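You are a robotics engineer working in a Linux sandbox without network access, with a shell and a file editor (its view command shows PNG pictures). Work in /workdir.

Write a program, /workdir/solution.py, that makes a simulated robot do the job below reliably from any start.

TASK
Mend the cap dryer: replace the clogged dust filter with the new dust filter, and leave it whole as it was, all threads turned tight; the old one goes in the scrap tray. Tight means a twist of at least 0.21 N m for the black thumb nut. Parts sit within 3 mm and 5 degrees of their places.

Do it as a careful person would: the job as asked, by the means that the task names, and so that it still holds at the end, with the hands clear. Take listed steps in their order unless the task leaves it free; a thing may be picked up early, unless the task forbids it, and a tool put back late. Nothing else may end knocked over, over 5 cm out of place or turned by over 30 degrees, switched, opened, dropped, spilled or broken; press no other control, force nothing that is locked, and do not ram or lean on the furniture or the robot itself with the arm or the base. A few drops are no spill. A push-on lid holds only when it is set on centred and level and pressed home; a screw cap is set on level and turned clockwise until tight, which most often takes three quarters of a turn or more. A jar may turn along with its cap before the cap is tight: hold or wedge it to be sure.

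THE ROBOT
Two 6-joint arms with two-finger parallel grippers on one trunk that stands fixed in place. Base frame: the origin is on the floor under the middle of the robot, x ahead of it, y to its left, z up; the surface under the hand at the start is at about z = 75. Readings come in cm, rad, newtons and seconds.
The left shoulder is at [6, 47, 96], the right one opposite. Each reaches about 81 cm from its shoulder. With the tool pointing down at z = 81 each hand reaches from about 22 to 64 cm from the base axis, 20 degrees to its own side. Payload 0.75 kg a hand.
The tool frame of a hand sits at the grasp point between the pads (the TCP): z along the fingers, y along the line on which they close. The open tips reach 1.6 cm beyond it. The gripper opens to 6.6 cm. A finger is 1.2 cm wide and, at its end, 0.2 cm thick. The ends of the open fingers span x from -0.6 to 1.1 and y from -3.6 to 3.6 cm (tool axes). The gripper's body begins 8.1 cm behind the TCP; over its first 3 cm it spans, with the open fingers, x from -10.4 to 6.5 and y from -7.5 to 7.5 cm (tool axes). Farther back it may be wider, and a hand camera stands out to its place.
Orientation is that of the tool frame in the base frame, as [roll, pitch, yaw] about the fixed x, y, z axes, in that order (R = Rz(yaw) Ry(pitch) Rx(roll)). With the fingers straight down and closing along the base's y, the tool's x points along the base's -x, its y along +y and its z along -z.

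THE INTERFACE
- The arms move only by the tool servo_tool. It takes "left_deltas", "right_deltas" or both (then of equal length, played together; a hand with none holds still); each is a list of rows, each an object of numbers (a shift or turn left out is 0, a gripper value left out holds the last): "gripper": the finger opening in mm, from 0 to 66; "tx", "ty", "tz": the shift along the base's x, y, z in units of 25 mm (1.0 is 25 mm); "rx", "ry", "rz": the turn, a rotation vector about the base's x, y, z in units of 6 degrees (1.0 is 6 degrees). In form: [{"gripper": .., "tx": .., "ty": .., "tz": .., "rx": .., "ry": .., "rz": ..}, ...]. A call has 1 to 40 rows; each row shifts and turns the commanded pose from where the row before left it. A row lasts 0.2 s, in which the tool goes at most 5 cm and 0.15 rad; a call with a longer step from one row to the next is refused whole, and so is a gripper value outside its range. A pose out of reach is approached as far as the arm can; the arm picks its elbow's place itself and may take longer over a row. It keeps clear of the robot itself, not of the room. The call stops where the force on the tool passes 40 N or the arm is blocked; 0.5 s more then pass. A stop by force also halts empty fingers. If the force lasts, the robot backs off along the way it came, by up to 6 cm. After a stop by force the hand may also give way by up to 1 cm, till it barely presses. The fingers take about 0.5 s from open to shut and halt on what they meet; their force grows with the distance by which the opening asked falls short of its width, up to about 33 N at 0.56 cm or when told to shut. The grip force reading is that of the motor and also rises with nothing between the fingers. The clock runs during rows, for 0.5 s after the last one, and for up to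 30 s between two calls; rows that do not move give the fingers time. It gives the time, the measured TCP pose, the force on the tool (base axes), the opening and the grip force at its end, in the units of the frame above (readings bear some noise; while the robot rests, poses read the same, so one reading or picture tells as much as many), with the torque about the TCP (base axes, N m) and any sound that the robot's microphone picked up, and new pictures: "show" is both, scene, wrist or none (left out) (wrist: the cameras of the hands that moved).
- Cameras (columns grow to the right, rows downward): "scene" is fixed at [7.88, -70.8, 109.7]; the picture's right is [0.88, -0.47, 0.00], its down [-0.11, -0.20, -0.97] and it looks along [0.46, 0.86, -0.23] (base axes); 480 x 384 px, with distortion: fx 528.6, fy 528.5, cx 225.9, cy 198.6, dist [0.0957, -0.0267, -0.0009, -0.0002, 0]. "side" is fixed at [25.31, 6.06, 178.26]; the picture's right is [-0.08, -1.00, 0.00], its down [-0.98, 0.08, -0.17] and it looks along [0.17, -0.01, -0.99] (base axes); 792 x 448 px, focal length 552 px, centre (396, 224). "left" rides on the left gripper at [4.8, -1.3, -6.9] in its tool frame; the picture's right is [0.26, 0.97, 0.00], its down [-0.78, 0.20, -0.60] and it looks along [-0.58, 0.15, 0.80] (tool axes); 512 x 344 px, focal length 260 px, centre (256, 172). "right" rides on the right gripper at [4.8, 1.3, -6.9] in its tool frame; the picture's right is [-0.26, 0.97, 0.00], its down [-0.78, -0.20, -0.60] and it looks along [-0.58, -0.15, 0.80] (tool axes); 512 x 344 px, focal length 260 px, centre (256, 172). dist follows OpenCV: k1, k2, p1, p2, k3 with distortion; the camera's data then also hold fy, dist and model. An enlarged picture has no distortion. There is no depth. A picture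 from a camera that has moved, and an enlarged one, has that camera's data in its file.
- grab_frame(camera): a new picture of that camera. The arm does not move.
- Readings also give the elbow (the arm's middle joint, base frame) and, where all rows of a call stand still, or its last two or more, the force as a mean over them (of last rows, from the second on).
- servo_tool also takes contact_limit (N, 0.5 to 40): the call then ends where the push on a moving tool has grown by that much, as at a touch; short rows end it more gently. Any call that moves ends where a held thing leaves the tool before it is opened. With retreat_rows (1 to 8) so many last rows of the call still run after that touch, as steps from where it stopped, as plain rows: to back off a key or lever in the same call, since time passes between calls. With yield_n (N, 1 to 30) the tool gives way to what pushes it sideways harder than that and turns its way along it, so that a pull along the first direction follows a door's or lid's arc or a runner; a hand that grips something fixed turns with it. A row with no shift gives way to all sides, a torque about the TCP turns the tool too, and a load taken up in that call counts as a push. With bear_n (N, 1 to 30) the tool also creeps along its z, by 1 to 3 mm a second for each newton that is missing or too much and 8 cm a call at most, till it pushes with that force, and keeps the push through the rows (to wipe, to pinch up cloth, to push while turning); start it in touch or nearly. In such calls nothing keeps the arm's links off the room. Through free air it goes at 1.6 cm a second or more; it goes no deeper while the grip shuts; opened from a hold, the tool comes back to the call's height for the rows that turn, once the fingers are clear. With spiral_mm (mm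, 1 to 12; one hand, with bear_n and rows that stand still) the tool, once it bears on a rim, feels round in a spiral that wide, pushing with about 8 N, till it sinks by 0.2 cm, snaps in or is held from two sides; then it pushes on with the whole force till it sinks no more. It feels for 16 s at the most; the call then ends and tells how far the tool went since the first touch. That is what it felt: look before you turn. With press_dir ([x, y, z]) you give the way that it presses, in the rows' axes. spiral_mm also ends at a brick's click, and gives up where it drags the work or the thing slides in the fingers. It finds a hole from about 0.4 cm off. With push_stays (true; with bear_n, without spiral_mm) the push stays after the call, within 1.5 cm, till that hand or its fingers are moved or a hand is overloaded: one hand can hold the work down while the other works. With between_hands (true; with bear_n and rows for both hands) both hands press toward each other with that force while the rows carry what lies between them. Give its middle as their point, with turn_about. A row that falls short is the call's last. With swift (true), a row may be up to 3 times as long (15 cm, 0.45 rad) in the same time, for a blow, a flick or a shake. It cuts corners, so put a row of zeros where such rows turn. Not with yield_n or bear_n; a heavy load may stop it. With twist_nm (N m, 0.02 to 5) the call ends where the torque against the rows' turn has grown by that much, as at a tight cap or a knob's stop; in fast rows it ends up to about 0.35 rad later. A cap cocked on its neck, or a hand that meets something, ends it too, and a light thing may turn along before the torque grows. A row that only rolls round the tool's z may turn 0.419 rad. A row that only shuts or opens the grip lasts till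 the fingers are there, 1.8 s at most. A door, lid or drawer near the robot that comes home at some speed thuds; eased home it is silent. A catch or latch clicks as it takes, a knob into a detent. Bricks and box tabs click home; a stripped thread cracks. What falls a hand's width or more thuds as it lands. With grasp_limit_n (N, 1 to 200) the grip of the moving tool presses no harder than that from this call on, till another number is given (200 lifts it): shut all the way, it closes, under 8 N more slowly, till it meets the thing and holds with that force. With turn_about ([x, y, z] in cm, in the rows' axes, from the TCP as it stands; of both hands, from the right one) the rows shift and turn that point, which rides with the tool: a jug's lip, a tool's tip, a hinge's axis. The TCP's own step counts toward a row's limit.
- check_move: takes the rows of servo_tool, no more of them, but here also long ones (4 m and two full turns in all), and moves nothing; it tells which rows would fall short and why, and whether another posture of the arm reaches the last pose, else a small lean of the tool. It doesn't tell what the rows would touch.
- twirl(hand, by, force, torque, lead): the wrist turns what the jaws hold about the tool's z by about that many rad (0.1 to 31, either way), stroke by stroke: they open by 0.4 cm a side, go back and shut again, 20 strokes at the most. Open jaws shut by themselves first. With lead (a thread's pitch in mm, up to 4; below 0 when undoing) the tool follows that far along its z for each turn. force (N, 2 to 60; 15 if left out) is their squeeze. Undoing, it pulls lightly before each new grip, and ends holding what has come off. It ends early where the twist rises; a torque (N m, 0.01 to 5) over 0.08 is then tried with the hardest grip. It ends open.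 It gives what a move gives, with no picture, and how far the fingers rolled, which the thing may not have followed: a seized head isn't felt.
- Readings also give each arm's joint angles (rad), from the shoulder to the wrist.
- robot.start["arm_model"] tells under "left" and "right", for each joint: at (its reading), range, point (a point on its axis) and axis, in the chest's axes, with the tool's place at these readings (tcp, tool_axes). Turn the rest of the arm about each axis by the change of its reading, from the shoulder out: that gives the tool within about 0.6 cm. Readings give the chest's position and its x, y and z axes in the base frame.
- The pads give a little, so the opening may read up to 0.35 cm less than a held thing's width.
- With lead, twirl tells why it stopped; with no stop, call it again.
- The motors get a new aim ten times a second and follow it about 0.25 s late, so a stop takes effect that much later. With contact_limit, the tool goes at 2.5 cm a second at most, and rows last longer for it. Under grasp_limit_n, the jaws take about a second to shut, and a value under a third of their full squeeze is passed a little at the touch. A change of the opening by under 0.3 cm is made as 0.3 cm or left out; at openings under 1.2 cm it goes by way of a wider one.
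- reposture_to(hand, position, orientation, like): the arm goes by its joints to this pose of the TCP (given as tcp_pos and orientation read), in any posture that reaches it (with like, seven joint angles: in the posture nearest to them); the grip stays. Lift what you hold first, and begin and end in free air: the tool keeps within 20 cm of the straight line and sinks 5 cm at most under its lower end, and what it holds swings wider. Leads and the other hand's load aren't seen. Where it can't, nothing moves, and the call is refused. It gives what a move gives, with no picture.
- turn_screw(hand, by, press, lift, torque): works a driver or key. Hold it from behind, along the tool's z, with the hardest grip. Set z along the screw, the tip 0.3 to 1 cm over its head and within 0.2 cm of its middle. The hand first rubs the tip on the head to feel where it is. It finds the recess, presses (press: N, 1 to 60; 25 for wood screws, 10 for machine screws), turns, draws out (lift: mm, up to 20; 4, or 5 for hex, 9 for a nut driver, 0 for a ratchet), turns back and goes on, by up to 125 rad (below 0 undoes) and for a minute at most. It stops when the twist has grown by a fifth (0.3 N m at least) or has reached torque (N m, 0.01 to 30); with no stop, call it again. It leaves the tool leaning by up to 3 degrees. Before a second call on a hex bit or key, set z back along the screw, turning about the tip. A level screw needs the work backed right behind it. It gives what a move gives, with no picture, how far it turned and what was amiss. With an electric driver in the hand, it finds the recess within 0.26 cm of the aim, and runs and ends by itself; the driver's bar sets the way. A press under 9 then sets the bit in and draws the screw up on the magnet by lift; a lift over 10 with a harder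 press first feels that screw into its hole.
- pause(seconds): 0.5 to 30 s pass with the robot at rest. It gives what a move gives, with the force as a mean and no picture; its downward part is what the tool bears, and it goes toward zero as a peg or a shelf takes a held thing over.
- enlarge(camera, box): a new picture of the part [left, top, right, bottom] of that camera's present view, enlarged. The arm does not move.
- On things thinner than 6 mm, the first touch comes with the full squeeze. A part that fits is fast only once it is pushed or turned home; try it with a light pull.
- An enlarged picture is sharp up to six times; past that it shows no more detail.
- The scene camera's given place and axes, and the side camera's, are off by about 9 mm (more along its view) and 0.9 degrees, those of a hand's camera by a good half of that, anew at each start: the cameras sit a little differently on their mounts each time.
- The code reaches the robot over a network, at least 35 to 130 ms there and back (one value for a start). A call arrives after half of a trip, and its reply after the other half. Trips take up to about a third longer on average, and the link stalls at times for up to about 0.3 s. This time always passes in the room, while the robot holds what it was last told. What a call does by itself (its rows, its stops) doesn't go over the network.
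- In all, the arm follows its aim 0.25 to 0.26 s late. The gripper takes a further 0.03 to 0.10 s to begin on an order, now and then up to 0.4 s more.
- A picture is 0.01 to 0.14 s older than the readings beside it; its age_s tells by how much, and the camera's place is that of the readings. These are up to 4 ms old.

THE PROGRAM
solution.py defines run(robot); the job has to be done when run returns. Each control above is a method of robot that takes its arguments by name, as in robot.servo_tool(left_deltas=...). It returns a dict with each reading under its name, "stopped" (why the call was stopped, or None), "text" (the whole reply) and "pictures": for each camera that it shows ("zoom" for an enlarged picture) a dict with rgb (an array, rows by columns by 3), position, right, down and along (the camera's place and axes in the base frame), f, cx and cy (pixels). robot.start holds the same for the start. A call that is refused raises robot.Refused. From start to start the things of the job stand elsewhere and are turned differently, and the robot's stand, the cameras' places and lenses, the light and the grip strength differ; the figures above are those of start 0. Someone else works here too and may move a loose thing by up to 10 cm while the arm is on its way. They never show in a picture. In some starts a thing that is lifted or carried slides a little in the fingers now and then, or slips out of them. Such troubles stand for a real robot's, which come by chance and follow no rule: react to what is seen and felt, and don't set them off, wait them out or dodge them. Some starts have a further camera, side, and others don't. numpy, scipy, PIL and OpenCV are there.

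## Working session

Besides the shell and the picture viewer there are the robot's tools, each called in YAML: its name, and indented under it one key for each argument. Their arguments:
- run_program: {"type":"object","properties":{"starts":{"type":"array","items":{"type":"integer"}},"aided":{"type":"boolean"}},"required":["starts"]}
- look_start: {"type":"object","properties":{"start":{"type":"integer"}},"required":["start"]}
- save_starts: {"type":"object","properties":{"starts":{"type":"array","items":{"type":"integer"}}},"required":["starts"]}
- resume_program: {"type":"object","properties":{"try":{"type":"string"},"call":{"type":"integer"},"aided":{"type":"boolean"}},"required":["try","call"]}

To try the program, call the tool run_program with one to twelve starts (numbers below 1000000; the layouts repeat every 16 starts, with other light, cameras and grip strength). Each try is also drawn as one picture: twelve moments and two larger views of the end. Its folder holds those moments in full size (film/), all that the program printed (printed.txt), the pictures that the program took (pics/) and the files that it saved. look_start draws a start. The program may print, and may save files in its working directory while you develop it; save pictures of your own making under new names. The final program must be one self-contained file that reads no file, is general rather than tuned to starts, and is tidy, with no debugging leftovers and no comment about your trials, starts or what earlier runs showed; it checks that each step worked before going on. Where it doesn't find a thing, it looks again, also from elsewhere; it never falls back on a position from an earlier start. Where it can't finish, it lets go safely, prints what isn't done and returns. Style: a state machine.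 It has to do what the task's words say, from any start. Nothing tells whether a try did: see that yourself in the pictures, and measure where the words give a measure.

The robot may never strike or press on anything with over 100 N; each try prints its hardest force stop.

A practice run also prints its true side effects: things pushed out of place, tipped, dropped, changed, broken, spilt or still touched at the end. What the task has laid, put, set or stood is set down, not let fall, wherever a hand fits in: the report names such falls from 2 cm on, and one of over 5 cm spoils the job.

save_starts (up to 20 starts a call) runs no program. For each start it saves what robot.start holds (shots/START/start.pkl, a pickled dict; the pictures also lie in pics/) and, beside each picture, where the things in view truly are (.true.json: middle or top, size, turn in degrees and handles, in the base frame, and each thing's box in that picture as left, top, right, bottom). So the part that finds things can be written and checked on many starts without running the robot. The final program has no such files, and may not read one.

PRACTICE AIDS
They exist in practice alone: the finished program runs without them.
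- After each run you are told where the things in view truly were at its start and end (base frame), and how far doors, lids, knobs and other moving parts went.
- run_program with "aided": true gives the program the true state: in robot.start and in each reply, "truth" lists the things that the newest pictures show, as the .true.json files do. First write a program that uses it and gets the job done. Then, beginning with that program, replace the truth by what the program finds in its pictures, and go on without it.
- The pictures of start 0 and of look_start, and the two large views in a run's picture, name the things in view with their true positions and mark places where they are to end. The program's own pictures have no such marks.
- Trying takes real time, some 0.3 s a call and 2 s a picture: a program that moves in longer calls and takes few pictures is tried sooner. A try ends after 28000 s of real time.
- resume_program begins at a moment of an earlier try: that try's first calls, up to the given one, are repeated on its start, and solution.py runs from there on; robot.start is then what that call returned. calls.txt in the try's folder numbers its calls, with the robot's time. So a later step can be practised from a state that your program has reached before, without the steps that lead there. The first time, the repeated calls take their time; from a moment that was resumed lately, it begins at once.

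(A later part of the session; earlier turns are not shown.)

```bash
cd /workdir; wc -l src/*.py; cat src/j_job.py
```

```text
   106 src/a_math.py
   191 src/b_solids.py
   236 src/c_vision.py
    76 src/d_hand.py
    66 src/e_chain.py
   186 src/f_arm.py
    78 src/g_belief.py
   168 src/h_parts.py
   286 src/i_plan.py
   681 src/j_job.py
  2074 total
# ---------------------------------------------------------------- the job

TIGHT = 0.21        # N m, as the task asks
TIGHT_AIM = 0.32
PATIENCE = 20       # how many troubles are put up with
LOOKOUTS = ((40, 16), (45, -8), (34, 26), (48, -18), (48, 12), (32, 0))


class State(enum.Enum):
    """Each state is run by the method of Job with its name, which gives the next state."""

    (SURVEY, CHOOSE, UNSCREW, DRAW_OFF, PLAN, MAKE_ROOM, APPROACH, GRASP, LIFT, CARRY, SET_DOWN, SEAT, RELEASE, SCREW,
     HAUL_BACK, TIGHTEN, RECOVER, SEARCH, GIVE_UP, FINISH, END) = range(21)


def teal_spots(view):
    """Pixels in the middle of the view's teal patches, the largest first."""
    mask = ((view.tones[..., 1] < -2.0) & (view.tones[..., 2] < -0.8)).astype(np.uint8)
    _, _, stats, middles = cv2.connectedComponentsWithStats(mask)
    areas = stats[1:, cv2.CC_STAT_AREA]
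    return [middles[1 + k] + 0.5 for k in np.argsort(-areas)[:4] if areas[k] > 60]


def redness(view, tones):
    return np.where((tones[:, 1] > 2.0) & (tones[:, 2] > 0.9), 1.0, -1.0)


def levelled(T, z=BOARD_TOP):
    return upright(T[0, 3], T[1, 3], z, yaw_of(T))


class Job:
    def __init__(self, robot):
        self.robot, self.arms = robot, [Arm(robot, "left"), Arm(robot, "right")]
        self.belief = Belief(self.arms)
        self.bench = bench = Bench(self.belief)
        self.planner = Planner(bench, self.arms)
        outer = [bench.cage, *bench.nuts, bench.hood, bench.guard, bench.charcoal]
        self.steps = ([(part, Site.BOARD) for part in outer] + [(bench.clogged, Site.TRAY)]
                      + [(part, Site.DRYER) for part in [bench.fresh] + outer[::-1]])
        self.state, self.troubles, self.last_trouble, self.stops = State.SURVEY, 0, "", 0
        self.arm = self.arms[1]
        self.hold = self.site = self.taker = self.target = self.stroke = self.anchor = self.droop = self.home = None
        self.creep, self.hauls = np.eye(4), 0   # how the strokes have moved the dryer from its home

    def run(self):
        while self.state is not State.END:
            try:
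                self.state = getattr(self, self.state.name.lower())()
            except (Trouble, self.robot.Refused) as trouble:
                self.note(trouble)
                self.state = State.RECOVER
            if self.troubles >= PATIENCE and self.state in (State.RECOVER, State.PLAN):
                self.state = State.GIVE_UP

    def note(self, trouble):
        self.troubles, self.last_trouble = self.troubles + 1, str(trouble)

    @property
    def part(self):
        return self.steps[0][0]

    # ------------------------------------------------------------ moving about

    def travel(self, goal, opening=None):
        arm, holding = self.arm, self.steps and self.part.site is Site.HAND
        load = (self.part, self.hold) if holding else ()
        for T in self.planner.route(arm, goal, max(arm.opening, opening or 0), *load):
            way = arm.miss(T)
            if holding and -way[2] > max(2.0, norm(way[:2])):
                arm.descend(T)
            else:
                arm.go(T, 2.0 if holding else 3.0, opening)

    def rest(self):
        self.travel(shift(28, 42 * self.arm.side, BOARD_TOP + 34) @ pointing_down(math.pi, 0.1))

    def use(self, arm):
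        if self.arm is not arm:
            self.rest()
        self.arm = arm

    def look_from_above(self, point, height, used):
        used.append(self.planner.viewpoint(self.arm, np.array([point[0], point[1], BOARD_TOP]), height, used))
        self.travel(used[-1], WIDE_OPEN)
        if not self.arm.calibrated:
            self.arm.calibrate()
        return self.arm.look()

    # ------------------------------------------------------------ seeing

    def sight_dryer(self, view, radius=0.0, turns=(0.0,), but=None):
        solids, others = self.bench.dryer_model(but)
        if self.part.site is Site.HAND:
            others.append(Placed(self.part.solids, self.arm.T @ self.hold))
        return self.belief.sight(self.arm, view, solids, others, radius, turns)

    def find_dryer(self, view):
        """Find the dryer for the first time, by the teal knob of its cage."""
        bench, fits = self.bench, []
        solids = [BASE] + [Placed(part.solids, part.seat) for part in (bench.cage, bench.hood, *bench.nuts)]
        knob = bench.cage.seat[2, 3] + bench.cage.top - 0.5
        for pixel in teal_spots(view):
            guess = shift(*view.on_level(pixel, BOARD_TOP + knob)[:2], BOARD_TOP)
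            spread = self.belief.spread_at(self.arm, guess[:3, 3]) + spread_of(0.6, 0.6, 0.2, 0.01, 0.01, 0.05)
            for start in scan(view, [BASE], guess, 3.5, HALF_ROUND, keep=3):
                start = nudged(start, np.r_[0, 0, 0, np.cross(UP, twist_between(start, guess)[:3]) / knob])
                near = locate(view, solids, start, 0.2 * spread)[0]
                fits.append(fit_edges(view, solids, near.T, guess @ spin("z", yaw_of(near.T)), spread))
        best = max(fits, key=lambda fit: fit.merit, default=None)
        if best and best.holds(0.5, 120):
            self.belief.dryer = levelled(best.T)
            if not self.belief.take_in(self.arm, view, solids, (), best.T):
                self.belief.dryer = None

    def find_loose(self, view, part, guess, radius):
        """The fit of a part that stands within radius of guess, or None."""
        bench = self.bench
        spread = spread_of(0.5, 0.5, 0.35, 0.03, 0.03, 0.1)
        for fit in locate(view, part.solids, guess, spread, bench.screens(part), radius, part.turns):
            room = min(thing.distance(fit.T[:3, 3] + 0.3 * UP) for thing in bench.obstacles(part, tray=False))
            fits_in = room > 0.8 * part.hull[0].radius or guess[2, 3] > BOARD_TOP + 4
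            if fit.holds(0.5 if radius < 5 else 0.62, 20) and fits_in:
                return fit
        return None

    def find_on_seat(self, view, part, rises=(0.0,)):
        """Whether the view shows the part on or over its seat. If it doesn't sit right there, it counts as astray."""
        seat, spread = self.bench.dryer @ part.seat, spread_of(0.3, 0.3, 0.3, 0.04, 0.04, 0.05)
        fit = max((locate(view, part.solids, shift(z=rise) @ seat, spread, self.bench.screens(part), 0.8)[0]
                   for rise in rises), key=lambda fit: fit.merit)
        off = twist_between(seat, fit.T)
        if not fit.holds(0.5, 15) or off[2] < -0.7:
            return False
        right = norm(off[:2]) < part.leeway and abs(off[2]) < 0.35 and norm(off[3:5]) < 0.08
        part.site, part.pose = Site.DRYER if right or part.threaded else Site.ASTRAY, fit.T
        return True

    def find_bulky_parts(self, view):
        """Bring the places of the waiting hood and cage up to date, as far as the view shows them."""
        for part in (self.bench.hood, self.bench.cage):
            for radius in (1.5, 11.0) if part.site is Site.BOARD and part is not self.part else ():
                fit = self.find_loose(view, part, levelled(part.pose), radius)
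                if fit and fit.holds(0.5, 60):
                    part.pose = fit.T
                    break

    def find_tray(self, views, guess, radius):
        others = [Placed(part.hull, self.bench.pose_of(part)) for part in self.bench.standing()]
        if self.part.site is Site.HAND:
            others.append(Placed(self.part.hull, self.arm.T @ self.hold))
        tray, cover = find_patch(views, redness, TRAY[0].half[:2], levelled(guess, BOARD_TOP + 2), radius,
                                 wrap(HALF_ROUND[:9], math.pi / 2), others)
        if cover > 0.4:
            self.bench.tray = levelled(tray)
        return cover > 0.4

    def find_board(self, views):
        """The board is the patch that has the colour round the dryer's foot."""
        things = [Placed([BASE], self.bench.dryer), Placed(Cage.hull, self.bench.pose_of(self.bench.cage))]
        ring = apply(self.bench.dryer, np.c_[13 * np.cos(around(90)), 9 * np.sin(around(90)), np.zeros(90)])
        colours = {view: np.median(view.sample(view.project(ring[view.shows(ring, things)])[0][None])[0], axis=0)
                   for view in views if view.shows(ring, things).sum() > 10}

        def likeness(view, tones):
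            return np.where(np.linalg.norm((tones - colours[view])[:, 1:], axis=1) < 0.6, 1.0, -1.0)

        board, cover = find_patch(colours, likeness, BOARD_HALF, shift(42, 5, BOARD_TOP), 18.0,
                                  span(-0.12, 0.12, 0.02), things)
        return board if cover > 0.5 else None

    def tray_has_moved(self, view, distance):
        before = self.bench.tray
        if not self.find_tray([view], before, 12.0):
            self.arm.go(self.planner.above(self.arm, self.arm.T, 14.0, self.arm.opening), 1.5)
            if not self.find_tray([self.arm.look()], before, 16.0):
                raise Trouble("the tray isn't where it was")
            return True
        return norm((self.bench.tray - before)[:2, 3]) > distance

    def observe(self, radius, view=None):
        """Look at the part where it lies. Gives how far it is from where it was thought to be."""
        part, before, view = self.part, self.bench.pose_of(self.part), view or self.arm.look()
        if part.site is Site.DRYER:
            found = self.sight_dryer(view, radius)
        else:
            found = self.find_loose(view, part, levelled(before) if part.site is Site.BOARD else before, radius)
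            part.pose = found.T if found else before
        if not found:
            raise Trouble("the %s isn't where it was" % part.name)
        moved = twist_between(before, self.bench.pose_of(part))
        return norm(moved[:3]) + 8 * abs(moved[5])

    def inspect_hold(self):
        """Look at how the part sits in the fingers, and give the view."""
        arm, part, view = self.arm, self.part, self.arm.look()
        if abs(arm.opening - part.width) > 0.45:
            raise Trouble("the %s isn't in the fingers" % part.name)
        held, across = arm.T @ self.hold, arm.T[:3, 1]
        swing = np.r_[np.cross(across, held[:3, 3] - apply(arm.T, PADS)), across]
        spread = spread_of(0.25, 0.25, 0.25, 0.02, 0.02, 0.06) + np.outer(swing, swing) * 0.12 ** 2
        best = locate(view, part.solids, held, spread, radius=0.8)[0]
        for angle in (0.15, -0.15, 0.3, -0.3, 0.5, -0.5):
            if best.share < 0.6:
                swung = arm.T @ shift(*PADS) @ spin("y", angle) @ shift(*-PADS) @ self.hold
                best = max(best, locate(view, part.solids, swung, spread, radius=0.8)[0], key=lambda fit: fit.merit)
        if not best.holds(0.4, 15):
            raise Trouble("the %s can't be made out in the fingers" % part.name)
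        self.hold = inv(arm.T) @ best.T
        return view

    # ------------------------------------------------------------ states: taking stock

    def survey(self):
        bench, views, used = self.bench, {arm: [] for arm in self.arms}, {arm: [] for arm in self.arms}
        for arm in self.arms:
            arm.go(self.planner.raised(arm, arm.T, BOARD_TOP + 30)[1], 2.0)
        for k, point in enumerate(LOOKOUTS):
            self.use(self.arms[k % 2])
            for _ in range(2):
                aim = point if bench.dryer is None or views[self.arm] else bench.dryer[:2, 3]
                view = self.look_from_above(aim, 38.0, used[self.arm])
                if bench.dryer is None:
                    self.find_dryer(view)
                if bench.dryer is not None and self.sight_dryer(view, 3.0):
                    views[self.arm].append(view)
            if all(views[arm] and arm.calibrated for arm in self.arms) and self.take_stock(sum(views.values(), [])):
                return State.CHOOSE
        self.last_trouble = "the dryer, the new filter or the tray can't be found"
        return State.GIVE_UP

    def take_stock(self, views):
        bench, board = self.bench, self.find_board(views)
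        if board is None or not self.find_tray(views, board, 34.0):
            return False
        fits = [self.find_loose(view, bench.fresh, board, 32.0) for view in views]
        fits = [fit for fit in fits if fit and fit.holds(0.5, 40)]
        if fits:
            bench.fresh.pose = max(fits, key=lambda fit: fit.merit).T
            bench.board, bench.fresh.site = board, Site.BOARD
        return bool(fits)

    def choose(self):
        part, site = self.steps[0]
        on_stud = isinstance(part, Nut) and part.site is Site.DRYER
        if part.site is site and (not on_stud or part.tight):
            self.steps, self.hauls = self.steps[1:], 0
            return State.CHOOSE if self.steps else State.FINISH
        if on_stud:
            return State.SCREW if site is Site.DRYER else State.UNSCREW
        return State.PLAN

    # ------------------------------------------------------------ states: moving a part

    def plan(self):
        cage = self.bench.cage
        cost, arm, self.hold, self.site, self.taker = self.planner.transfer(*self.steps[0], self.arm)
        if cost >= (CROWDED if cage.site is Site.BOARD and not cage.shifted and self.part is not cage else np.inf):
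            return State.MAKE_ROOM
        self.use(arm)
        return State.APPROACH

    def make_room(self):
        """Have the bulkiest of the waiting parts put further aside."""
        waiting = [part for part in self.bench.standing(self.part) if part.site is Site.BOARD and not part.shifted]
        if not waiting:
            raise Trouble("no arm can move the %s" % self.part.name)
        part = max(waiting, key=lambda part: part.bulk)
        part.site, part.shifted = Site.ASTRAY, True
        self.steps.insert(0, (part, Site.BOARD))
        return State.PLAN

    def grasp_pose(self, rise=0.0):
        return shift(z=rise) @ self.bench.pose_of(self.part) @ inv(self.hold)

    def approach(self):
        part, arm = self.part, self.arm
        over = part.top - part.grip + 1.5
        self.travel(self.planner.above(arm, self.grasp_pose(), over + 3.0, part.gape), part.gape)
        if self.observe(3.5) > 2.0:
            return State.PLAN
        arm.go(self.planner.above(arm, self.grasp_pose(), over, part.gape), 1.0)
        return State.GRASP if self.observe(2.0) < 1.0 else State.PLAN

    def grasp(self):
        part, arm, bench = self.part, self.arm, self.bench
        arm.align(self.grasp_pose(part.top - part.grip + 1.0), 0.25, 2)
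        arm.descend(self.grasp_pose(0.2))
        if self.observe(1.0) > 0.6:
            raise Trouble("the %s has moved" % part.name)
        arm.align(self.grasp_pose(), 0.1, 3)
        before = arm.T
        arm.grip(0.0)
        if abs(arm.opening - part.width) > 0.35:
            raise Trouble("the fingers missed the %s" % part.name)
< truncated lines 308-359 >
            return bench.dryer @ shift(z=height - part.seat[2, 3]) @ self.target @ inv(self.hold)

        def seated():
            return (inv(bench.dryer) @ arm.T @ self.hold)[2, 3] < part.seat[2, 3] + 0.3

        def guide():
            return apply(self.hold, part.guide * UP)

        if not self.sight_dryer(self.inspect_hold(), 2.5):
            raise Trouble("the dryer can't be made out")
        arm.go(at(part.clear), 1.0)
        arm.align(at(part.clear), 0.15, 2)
        arm.descend(at(part.entry + 0.7))
        self.sight_dryer(self.inspect_hold())
        arm.align(at(part.entry + 0.4), 0.2, 2)
        arm.steer(at(part.entry), guide(), 0.06)
        if not isinstance(part, Nut):
            arm.press_down(3.0)
        if not seated():
            arm.press_down(4.0, spiral_mm=4)
        if not seated():
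            arm.press_down(3.0)
        self.belief.loosen(0.1, 0.01)
        if not seated():
            raise Trouble("the %s doesn't find its seat" % part.name)
        for _ in range(3 if part is bench.cage else 0):   # its pin has play in the hood
            self.sight_dryer(self.inspect_hold())
            if norm(apply(inv(bench.dryer) @ arm.T, guide())[:2]) < 0.08:
                break
            arm.steer(at(part.entry), guide(), 0.05, 3)
        return State.RELEASE

    def let_go(self):
        arm, part = self.arm, self.part
        arm.grip(part.gape)
        arm.go(shift(z=part.top - part.grip + 1.0) @ arm.T, 0.5)

    def release(self):
        part, arm = self.part, self.arm
        part.site, part.pose = self.site, arm.T @ self.hold
        self.let_go()
        arm.go(self.planner.above(arm, arm.T, 2.0, part.gape), 1.5)
        view = arm.look()
        if part.site is not Site.DRYER:
            self.observe(1.5, view)
            if part.site is Site.TRAY:
                self.find_tray([view], self.bench.tray, 12.0)
                part.site = self.bench.site_at(part.pose)
        elif not (self.sight_dryer(view, 1.5, but=part) and self.find_on_seat(view, part)):
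            raise Trouble("the %s doesn't show on its seat" % part.name)
        elif part.site is Site.ASTRAY:
            part.leeway += 0.05
            self.note("the %s doesn't sit right" % part.name)
        return State.CHOOSE

    # ------------------------------------------------------------ states: the nuts

    def stroke_pose(self, roll=0.0, rise=0.0):
        """The tool round the nut, rolled from mid-stroke and raised by so much."""
        return shift(z=rise) @ self.bench.pose_of(self.part) @ self.stroke @ spin("z", roll)

    def straddle(self):
        """Bring the open fingers round the nut."""
        arm, self.stroke = self.planner.strokes(self.part, self.arm)
        self.use(arm)
        self.travel(self.planner.above(arm, self.stroke_pose(), 4.0, NUT_GAPE), NUT_GAPE)
        self.observe(3.0)
        arm.go(self.planner.above(arm, self.stroke_pose(), 1.8, NUT_GAPE), 1.0)
        self.observe(1.0)
        arm.align(self.stroke_pose(rise=1.3), 0.2, 2)
        arm.descend(self.stroke_pose(rise=0.2))
        self.part.wound, self.stops, self.anchor, self.droop = False, 0, None, 0.2
        self.home = self.bench.dryer @ inv(self.creep)

    def see_nut(self):
        """Look where the strokes have left the dryer, and how high the nut stands on its stud."""
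        nut, bench, view = self.part, self.bench, self.arm.look()
        self.belief.loosen(0.2, 0.02)
        seen = self.sight_dryer(view, 1.2, but=nut)
        spread = spread_of(0.12, 0.12, 0.15, 0.01, 0.01, 0.01)
        fit = locate(view, nut.solids, bench.pose_of(nut), spread, bench.screens(nut))[0]
        if not (seen and fit.holds(0.4, 15)):
            raise Trouble("the %s doesn't show on its stud" % nut.name)
        nut.seen_at((inv(bench.dryer) @ fit.T)[2, 3])
        self.creep = inv(self.home) @ bench.dryer

    def centre_on_nut(self, roll, play=0.0):
        """Stand round the nut, and give that pose. Within play the hand keeps to its first place.

        The strokes draw the nut onto the hand's axis, so a hand that always followed would walk off with the dryer.
        """
        for _ in range(2):
            self.see_nut()
            tool = self.stroke_pose(roll)
            self.anchor = self.stroke_pose() if self.anchor is None else self.anchor
            back = (self.anchor - self.stroke_pose())[:2, 3]
            tool = shift(*back * min(1.0, play / max(norm(back), 0.01))) @ tool
            miss = self.arm.miss(tool)
            if not play or norm(miss[:3]) > 0.3 or norm(miss[3:]) > 0.05:
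                self.arm.align(tool, 0.1, 3)
            if norm(miss[3:]) < 0.2:
                break
        return tool

    def wind(self, sweep, count=4, force=LIGHT_GRIP, play=0.4, keep_hold=False):
        """Give the nut some strokes, clockwise if sweep is positive. Gives whether they all ran."""
        nut, tool = self.part, self.centre_on_nut(-sweep / 2, play)
        stopped = self.arm.strokes(shift(z=self.droop) @ tool, count, sweep, NUT_GAPE, force, keep_hold)
        nut.wound, self.stops = True, self.stops + 1 if stopped else 0
        if self.stops > 2:
            raise Trouble(stopped)
        if stopped:
            self.arm.grip(NUT_GAPE)
        if sweep < 0 or not stopped:   # in doubt the nut counts as looser
            nut.turns_out -= count * sweep / SWEEP / 8
        if not (stopped or keep_hold):
            self.droop = np.clip(self.droop + 0.5 * self.arm.miss(tool)[2], -0.2, 0.6)
        return not stopped

    def leave_nut(self):
        self.see_nut()
        self.arm.align(self.stroke_pose(), 0.2, 1)
        self.arm.go(self.stroke_pose(rise=1.5), 0.5)

    def way_home(self):
        return ((self.home - self.bench.dryer) @ self.part.seat)[:3, 3] * (1, 1, 0)

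    def has_crept(self, distance):
        """Whether the nut's end of the dryer is that far from home, while the nut is fit to draw it by."""
        return norm(self.way_home()) > distance and 0.5 < self.part.turns_out < 4.0 and self.hauls < 3

    def haul_back(self):
        nut, arm = self.part, self.arm
        self.hauls += 1
        for _ in range(4):
            tool, way = self.centre_on_nut(0.0), self.way_home()
            goal = shift(*unit(way) * min(norm(way), 1.6)) @ tool
            if norm(way) < 0.6 or not np.isfinite(arm.chain.strain(arm.chain.solve(goal))):
                break
            arm.grip(0.0, 2 * LIGHT_GRIP)
            start = arm.T
            arm.pull(goal, 3)
            arm.feel_slack()
            arm.go(arm.T, 0.5)
            arm.grip(NUT_GAPE)
            self.belief.dragged(nut.seat[0, 3], (arm.T - start)[:3, 3] * (1, 1, 0))
        self.leave_nut()
        return State.CHOOSE

    def unscrew(self):
        nut = self.part
        self.straddle()
        if nut.rise < 0.1 or nut.tight:
            self.wind(-SWEEP / 2, 3, FIRM_GRIP, 0.0)
        nut.tight, start = False, nut.turns_out
        while nut.turns_out < Nut.thread_turns - (0.9 if nut.rise > 0.35 else -2.0):
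            if nut.turns_out > start + 3 and nut.rise < 0.12:
                nut.turns_out, nut.tight = 0.0, True
                raise Trouble("the %s doesn't turn" % nut.name)
            self.wind(-SWEEP)
            if self.has_crept(2.0):
                return State.HAUL_BACK
        return State.DRAW_OFF

    def draw_off(self):
        """One more stroke, and a try to lift the nut: once it is loose, a new grip could knock it off its stud."""
        nut, arm, bench = self.part, self.arm, self.bench
        if nut.turns_out > Nut.thread_turns + 5:
            nut.turns_out = Nut.thread_turns - 1.0
            raise Trouble("the %s doesn't come off" % nut.name)
        if not self.wind(-SWEEP, 1, play=0.3, keep_hold=True):
            return State.DRAW_OFF
        if abs(arm.opening - nut.width) > 0.45:
            raise Trouble("the fingers missed the %s" % nut.name)
        arm.grip(0.0, 2 * LIGHT_GRIP)
        start, self.hold = arm.T, inv(arm.T) @ bench.pose_of(nut)
        self.belief.loosen(0.2, 0.02)
        for rise in (1.2, 2.3):
            arm.pull(shift(z=rise) @ start, 2)
            if self.dryer_hangs():
                arm.feel_slack()
                arm.go(start, 0.5)
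                arm.play([STILL] + [arm.roll(SWEEP / 2)] * 2, NUT_GAPE)
                return State.DRAW_OFF
        nut.comes_off()
        nut.site, nut.pose, self.site, self.taker = Site.HAND, bench.pose_of(nut), Site.BOARD, arm
        arm.grip(0.0)
        arm.go(shift(z=bench.lift_from(nut, nut.pose, Site.DRYER)) @ start, 0.5)
        self.inspect_hold()
        return State.CARRY

    def dryer_hangs(self):
        """Whether the lifted nut has taken its end of the dryer along."""
        nut, dryer, view = self.part, self.bench.dryer, self.arm.look()
        solids, others = self.bench.dryer_model(but=nut)
        others = [other for other in others if other.solids is not nut.solids]
        others.append(Placed(nut.solids, self.arm.T @ self.hold))
        far, rise = -math.copysign(BASE.half[0], nut.seat[0, 3]), (others[-1].T - dryer @ nut.seat)[2, 3]
        spread = self.belief.prediction(self.arm)[1] + spread_of(0.3, 0.3, 0.1, 0.01, 0.01, 0.03)
        tilts = spin("y", np.array([0.0, 0.5, 0.9]) * rise / (far - nut.seat[0, 3]))
        fit = max((locate(view, solids, T, spread, others)[0] for T in dryer @ shift(far) @ tilts @ shift(-far)),
                  key=lambda fit: fit.merit)
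        if not fit.holds(0.4):
            return self.arm.force[2] < -7.0
        return ((fit.T - dryer) @ nut.seat)[2, 3] > 0.45 * rise

    def screw(self):
        nut = self.part
        self.straddle()
        if not nut.threaded:
            nut.threaded = True
            for count in (1, 3):
                self.wind(SWEEP, count, play=0.0)
        while nut.turns_out > 0.5:
            if nut.rise > Nut.pitch * nut.turns_out + 0.35:
                return self.start_nut_anew()
            if self.has_crept(1.3):
                return State.HAUL_BACK
            if not self.wind(SWEEP) and nut.turns_out < 1:
                break
        return State.TIGHTEN

    def start_nut_anew(self):
        nut = self.part
        self.note("the %s doesn't run down its stud" % nut.name)
        nut.turns_out, nut.tight = min(nut.rise / Nut.pitch, Nut.thread_turns) - 1.0, True
        self.steps.insert(0, (nut, Site.BOARD))
        self.leave_nut()
        return State.CHOOSE

    def wrench(self):
        """Grip the nut hard and turn it in small steps till it is tight. Gives the highest twist."""
        arm = self.arm
        self.centre_on_nut(-SWEEP / 2)
        arm.play([arm.roll(0.06)] * 2)
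        friction, twists = max(arm.twist, 0.03), [0.0]
        arm.grip(0.0)
        while len(twists) < 14 and twists[-1] < TIGHT_AIM and arm.opening > Nut.width - 0.15:
            if arm.play([arm.roll(0.05)]):
                break
            twists.append(arm.twist - friction)
        arm.grip(NUT_GAPE)
        return max(twists)

    def tighten(self):
        """Strokes on a tight nut would drag the dryer along, so the last part of the thread is felt for."""
        nut, best, before = self.part, 0.0, self.bench.dryer
        for _ in range(16):
            twist = self.wrench()
            best = max(best, twist)
            if twist >= TIGHT_AIM - 0.03 or abs(twist_between(before, self.bench.dryer)[5]) > 0.12:
                break
            if twist < 0.08 and nut.rise > 0.25:
                self.wind(SWEEP)
        self.see_nut()
        if nut.rise > 0.35:
            return self.start_nut_anew()
        self.leave_nut()
        if best < TIGHT + 0.03:
            raise Trouble("the %s isn't tight yet" % nut.name)
        nut.tight = True
        return State.CHOOSE

    # ------------------------------------------------------------ states: when something has gone wrong

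    def recover(self):
        part, arm, bench = self.part, self.arm, self.bench
        if bench.board is None:
            return State.SURVEY
        if part.site is Site.HAND:
            part.pose = arm.T @ self.hold
            if abs(arm.opening - part.width) < 0.45:
                over_dryer = norm((part.pose - bench.dryer @ part.seat)[:2, 3]) < 1.5
                rise = bench.lift_from(part, part.pose, Site.DRYER) if over_dryer else 1.5
                arm.go(shift(z=min(rise, max(1.0, BOARD_TOP + part.clear - part.pose[2, 3]))) @ arm.T, 0.5)
                if self.troubles % 3 == 0:
                    self.site = Site.BOARD
                self.inspect_hold()
                return State.CARRY
            part.site = Site.ASTRAY
        arm.grip(max(arm.opening, part.gape))
        arm.move(self.planner.above(arm, arm.T, part.top - part.grip + 2.0, part.gape), 0.5)
        return State.SEARCH

    def search(self):
        part, bench, used = self.part, self.bench, []
        last = bench.pose_of(part)
        for height, radius in ((24.0, 11.0), (30.0, 14.0), (36.0, 22.0), (38.0, 30.0)):
            view = self.look_from_above(last[:2, 3], max(height, last[2, 3] - BOARD_TOP + part.top + 14), used)
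            seen = self.sight_dryer(view, 11.0, wrap(HALF_ROUND, math.pi), but=part)
            self.find_bulky_parts(view)
            if seen and part.site in (Site.DRYER, Site.ASTRAY) and self.find_on_seat(view, part, (0.0, 1.5)):
                return State.CHOOSE
            for level in () if part.threaded else (BOARD_TOP, BOARD_TOP + BASE_TOP):
                fit = self.find_loose(view, part, levelled(last, level), radius)
                if fit:
                    self.find_tray([view], bench.tray, 12.0)
                    part.site, part.pose = bench.site_at(fit.T), fit.T
                    return State.CHOOSE
        self.last_trouble = "the %s can't be found" % part.name
        return State.GIVE_UP

    def give_up(self):
        left = ["%s to the %s" % (part.name, site.name.lower()) for part, site in self.steps]
        print("Stopped, because %s. Not done: %s." % (self.last_trouble, "; ".join(left)))
        try:
            if self.part.site is Site.HAND:
                self.site, self.taker = Site.BOARD, self.arm
                self.carry()
                self.arm.descend(shift(z=0.8) @ self.target @ inv(self.hold))
        except (Trouble, self.robot.Refused):
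            pass
        try:
            if self.part.site is Site.HAND:
                for _ in range(3):
                    self.arm.press_down(2.0)
                self.part.site, self.part.pose = Site.ASTRAY, self.arm.T @ self.hold
            self.let_go()
            self.rest()
        except (Trouble, self.robot.Refused):
            pass
        return State.END

    def finish(self):
        print("The new dust filter is in, the dryer is whole with both nuts tight, and the old filter is in the tray.")
        try:
            self.rest()
        except (Trouble, self.robot.Refused):
            pass
        return State.END


def run(robot):
    Job(robot).run()
```

```bash
cd /workdir; cat src/f_arm.py; cat src/g_belief.py
```

```text
# ---------------------------------------------------------------- one arm

# how far each joint's command has to lead it before it moves, backwards and forwards
FRICTION_BAND = np.array([[-0.002, -0.017, -0.004, -0.002, -0.003, -0.002], [0.002, 0.009, 0.004, 0.002, 0.003, 0.002]])
ARM_STIFFNESS = np.array([15000.0, 15000.0, 20000.0])   # of the first three joints, in N cm a rad
WIDE_OPEN = 6.6
LIGHT_GRIP, FIRM_GRIP = 8.0, 40.0


def lead_for(change, ramp):
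    """The lead that moves each joint by that change; a change under ramp gets only its share."""
    return np.minimum(np.abs(change) / ramp, 1) * np.where(change < 0, *FRICTION_BAND)


def row_of(twist, opening):
    steps = np.r_[twist[:3] / 2.5, np.degrees(twist[3:]) / 6]
    row = dict(zip(("tx", "ty", "tz", "rx", "ry", "rz"), map(float, steps)))
    if opening is not None:
        row["gripper"] = float(np.clip(10 * opening, 0, 66))
    return row


class Arm:
    """Moves the tool to true poses: the readings are corrected by the estimated joint offsets."""

    def __init__(self, robot, name):
        self.robot, self.name, self.side = robot, name, 1 if name == "left" else -1
        self.chain = Chain(robot.start["arm_model"][name], np.array(robot.start["chest position"], float))
        self.lens, self.mount, self.calibrated = robot.start["pictures"][name], nominal_mount(self.side), False
        self.body = body_points(self.side)
        self.offsets, self.slack, self.travel = np.zeros((3, 6))
        self.q = np.array(robot.start[name + "_joint angles"], float)[MOVING]
        self.take_readings(robot.start)

    def take_readings(self, reply):
        def read(name):
            return np.array(reply[self.name + "_" + name], float)

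        self.reading = pose(read("tcp_pos"), Rotation.from_euler("xyz", read("orientation")).as_matrix())
        q = read("joint angles")[MOVING]
        self.jacobian = self.chain.jacobian(q)
        q += np.clip(self.joint_step(twist_between(self.chain.forward(q), self.reading)), -0.005, 0.005)
        self.travel = self.travel + np.abs(q - self.q)
        self.q, self.opening = q, float(read("gripper_width"))
        self.force, self.twist = read("contact_force"), -float(read("moment") @ self.reading[:3, 2])

    def joint_step(self, twist):
        return np.linalg.lstsq(self.jacobian, twist, rcond=1e-4)[0]

    def jacobian_at(self, point):
        """How a point of the tool frame moves with the joints."""
        J = self.jacobian.copy()
        J[:3] -= skew(self.reading[:3, :3] @ point) @ J[3:]
        return J

    @property
    def posture(self):
        return self.q + self.offsets

    @property
    def T(self):
        return self.chain.forward(self.posture)

    def miss(self, T):
        return twist_between(self.T, T)

    def play(self, twists, opening=None, **options):
        """Run rows, keeping track of how far each joint's command lies beyond it. Gives why they stopped."""
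        openings = opening if isinstance(opening, list) else [opening] * len(twists)
        for k in range(0, len(twists), 40):
            part, before, command = twists[k:k + 40], self.q, self.reading
            rows = [row_of(twist, gap) for twist, gap in zip(part, openings[k:])]
            reply = self.robot.servo_tool(**{self.name + "_deltas": rows}, **options)
            self.take_readings(reply)
            if reply["stopped"]:
                self.slack = np.zeros(6)
                return reply["stopped"]
            for twist in part:
                command = nudged(command, twist)
            moved = self.q - before
            slack = self.slack + self.joint_step(twist_between(self.reading, command))
            self.slack = np.where(np.abs(moved) > 0.03, lead_for(moved, 0.03), np.clip(slack, *FRICTION_BAND))
        return None

    def move(self, T, step=3.0, opening=None):
        """One move to the true pose T in rows of at most step, allowing for the joints' friction."""
        goal = self.chain.solve(T)
        if norm(twist_between(self.chain.forward(goal), T)[:3]) > 0.1:
            raise Trouble("a pose is out of the %s arm's reach" % self.name)
        change = goal - self.posture
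        poses = self.chain.path(self.posture, goal, step)
        first = twist_between(poses[0], self.chain.forward(self.q + self.slack))
        last = twist_between(poses[-1], self.chain.forward(self.q + change + lead_for(change, 0.003)))
        poses = [nudged(P, first + (last - first) * k / (len(poses) - 1)) for k, P in enumerate(poses)]
        return self.play([twist_between(P, Q) for P, Q in zip(poses, poses[1:])], opening)

    def go(self, T, step=3.0, opening=None):
        stopped = self.move(T, step, opening)
        if stopped:
            raise Trouble(stopped)

    def descend(self, T):
        """Go down slowly in short legs. The soft joints keep a push low, and a leg that falls short tells of it."""
        for leg in [*self.chain.path(self.posture, self.chain.solve(T), 2.6)[1:-1], T]:
            self.go(leg, 0.5)
            if self.miss(leg)[2] < -1.2:
                raise Trouble("something is under the %s hand" % self.name)

    def align(self, T, within, tries=6):
        for _ in range(tries):
            miss = self.miss(T)
            if norm(miss[:2]) < within and abs(miss[2]) < 0.12 and norm(miss[3:]) < 0.015:
                break
            self.go(T, 0.5)

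    def steer(self, T, point, within, tries=5):
        """Bring a point of the tool frame over its place at T, by the turret and the wrist: they stick least."""
        light, weights = [0, 3, 4, 5], np.array([1.0, 1.0, 0.0, 3.0, 3.0, 8.0])
        for _ in range(tries):
            miss = twist_between(self.T @ shift(*point), T @ shift(*point))
            if norm(miss[:2]) < within and abs(miss[5]) < 0.012:
                break
            J, change = self.jacobian_at(point), np.zeros(6)
            change[light] = np.linalg.lstsq(weights[:, None] * J[:, light], 0.85 * weights * miss, rcond=None)[0]
            self.go(self.chain.forward(self.posture + change), 0.5)

    def pull(self, T, tries):
        """Draw towards T, a little harder with each try. Gives whether the tool came along."""
        way = unit(self.miss(T)[:3])
        for _ in range(tries):
            self.go(T, 0.5)
            if self.miss(T)[:3] @ way < 0.45:
                return True
        return False

    def press_down(self, force, **options):
        """Sink until the tool bears on something."""
        for _ in range(1 if options else 12):
            height = self.T[2, 3]
            self.play([STILL] * 8, bear_n=force, press_dir=[0, 0, -1], **options)
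            self.slack = np.zeros(6)
            if height - self.T[2, 3] < 0.12:
                break

    def grip(self, opening, force=FIRM_GRIP):
        return self.play([STILL], opening, grasp_limit_n=force)

    def roll(self, angle, T=None):
        return np.r_[0, 0, 0, angle * (self.reading if T is None else T)[:3, 2]]

    def feel_slack(self):
        """Under a load the commands lead by more than friction; the motors' torques tell by how much."""
        self.slack[:3] = -self.force @ self.jacobian_at(-self.chain.hand * UP)[:3, :3] / ARM_STIFFNESS

    def strokes(self, T, count, sweep, gape, force, keep_hold=False):
        """With the joints aimed at T and no further: shut, roll by sweep, open and roll back, count times."""
        aim, k = self.chain.solve(T) - self.offsets, math.ceil(abs(sweep) / 0.4)
        out, back = ([STILL] + [self.roll(a / k, self.chain.forward(aim))] * k + [STILL] for a in (sweep, -sweep))
        self.feel_slack()
        rows = [self.jacobian @ (aim - self.q - self.slack), STILL] + (out + back) * count
        openings = [gape] * 2 + ([0.0] * len(out) + [gape] * len(back)) * count
        return self.play(rows[:-len(back)] if keep_hold else rows, openings, grasp_limit_n=force)

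    def picture(self):
        self.play([STILL])
        return self.robot.grab_frame(camera=self.name)["pictures"][self.name]

    def camera_at(self, T, opening):
        return Camera(self.lens, T @ self.mount, [finger_screen(T, opening)])

    def look(self):
        view = View(self.picture(), None)
        self.place_view(view)
        return view

    def place_view(self, view):
        view.T, view.screens = self.T @ self.mount, [finger_screen(self.T, self.opening)]

    def calibrate(self):
        """Find how the camera sits, from the fingers at two openings."""
        shots = []
        for opening in (3.0, WIDE_OPEN):
            self.grip(opening)
            shots.append((self.picture(), self.opening))
        fit = fit_mount(shots, nominal_mount(self.side))
        self.mount, self.calibrated = fit.T, fit.holds(0.6)
# ---------------------------------------------------------------- what is believed of the dryer's place and the arms' offsets

DRIFT = np.array([0.003, 0.004, 0.006, 0.007, 0.007, 0.012])   # of the joint offsets, over a long move


class Belief:
    """A Kalman filter over both arms' joint offsets and the dryer's x, y, z and yaw."""

    def __init__(self, arms):
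        self.arms, self.dryer = arms, None
        self.P = spread_of(*[0.02, 0.025, 0.04, 0.04, 0.04, 0.04] * 2, 3.0, 3.0, 0.2, 0.2)
        for arm in arms:   # the offsets turn the hand by degrees, but move its tips by millimetres only
            tool = shift(38, 10 * arm.side, 95) @ pointing_down(math.pi, 0.0)
            block, J = self.block(arm), arm.chain.jacobian(arm.chain.solve(tool))[:3]
            self.P[block, block] = inv(inv(self.P[block, block]) + J.T @ J / 0.4 ** 2)

    def block(self, arm):
        k = 6 * self.arms.index(arm)
        return slice(k, k + 6)

    def loosen(self, distance, turn):
        self.P[12:, 12:] += spread_of(distance, distance, 0, turn)

    def dragged(self, x, way):
        """The dryer's point at x has been drawn that way; its other end has trailed after it."""
        along = self.dryer[:3, 0]
        self.dryer = shift(*way) @ self.dryer @ shift(x) @ spin("z", np.cross(along, way)[2] / (2 * x)) @ shift(-x)
        self.loosen(0.3, 0.03)

    def slopes(self, arm, point):
        """How a thing at point seems to shift and turn as the arm's offsets change."""
        block = self.block(arm)
        self.P[block, block] += spread_of(*DRIFT * min(norm(arm.travel), 1.0))
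        arm.travel = np.zeros(6)
        carry = np.eye(6)
        carry[:3, 3:] = -skew(point - arm.T[:3, 3])
        H = np.zeros((6, 16))
        H[:, block] = -carry @ arm.jacobian
        return H

    def spread_at(self, arm, point):
        """How far off a thing at point may seem to this arm."""
        H = self.slopes(arm, point)
        return H @ self.P @ H.T

    def prediction(self, arm):
        H = self.slopes(arm, self.dryer[:3, 3])
        H[[0, 1, 2, 5], [12, 13, 14, 15]] = 1
        return H, H @ self.P @ H.T + spread_of(0.02, 0.02, 0.02, 0.001, 0.001, 0.001)

    def sight(self, arm, view, solids, others=(), radius=0.0, turns=(0.0,)):
        """Look for the dryer up to radius from where it is expected, and take in what the view shows."""
        S = self.prediction(arm)[1]
        fit = locate(view, solids, self.dryer, S, others)[0]
        if radius:
            loose = S + spread_of(0.5, 0.5, 0.05, 0.005, 0.005, 0.04)
            other = locate(view, solids, self.dryer, loose, others, radius, turns)[0]
            if other.holds(0.45, 40) and other.merit > 1.15 * fit.merit + 3:
                fit, jump = other, twist_between(self.dryer, other.T)
                if jump @ np.linalg.solve(S, jump) > 16:
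                    self.loosen(norm(jump[:2]), jump[5])
        return self.take_in(arm, view, solids, others, fit.T)

    def take_in(self, arm, view, solids, others, start):
        """Fit the dryer from start and update the belief. Gives whether the view agreed."""
        H, S = self.prediction(arm)
        fit = fit_edges(view, solids, start, self.dryer, S, others, (3, 2))
        if not fit.holds(0.42, 18):
            return False
        change = self.P @ H.T @ np.linalg.solve(S, twist_between(self.dryer, fit.T))
        gain = fit.information @ inv(S @ fit.information + np.eye(6))
        self.P -= self.P @ H.T @ gain @ H @ self.P
        self.P = (self.P + self.P.T) / 2
        for each in self.arms:
            each.offsets = each.offsets + change[self.block(each)]
        self.dryer = nudged(self.dryer, np.r_[change[12:15], 0, 0, change[15]])
        arm.place_view(view)
        return True
```

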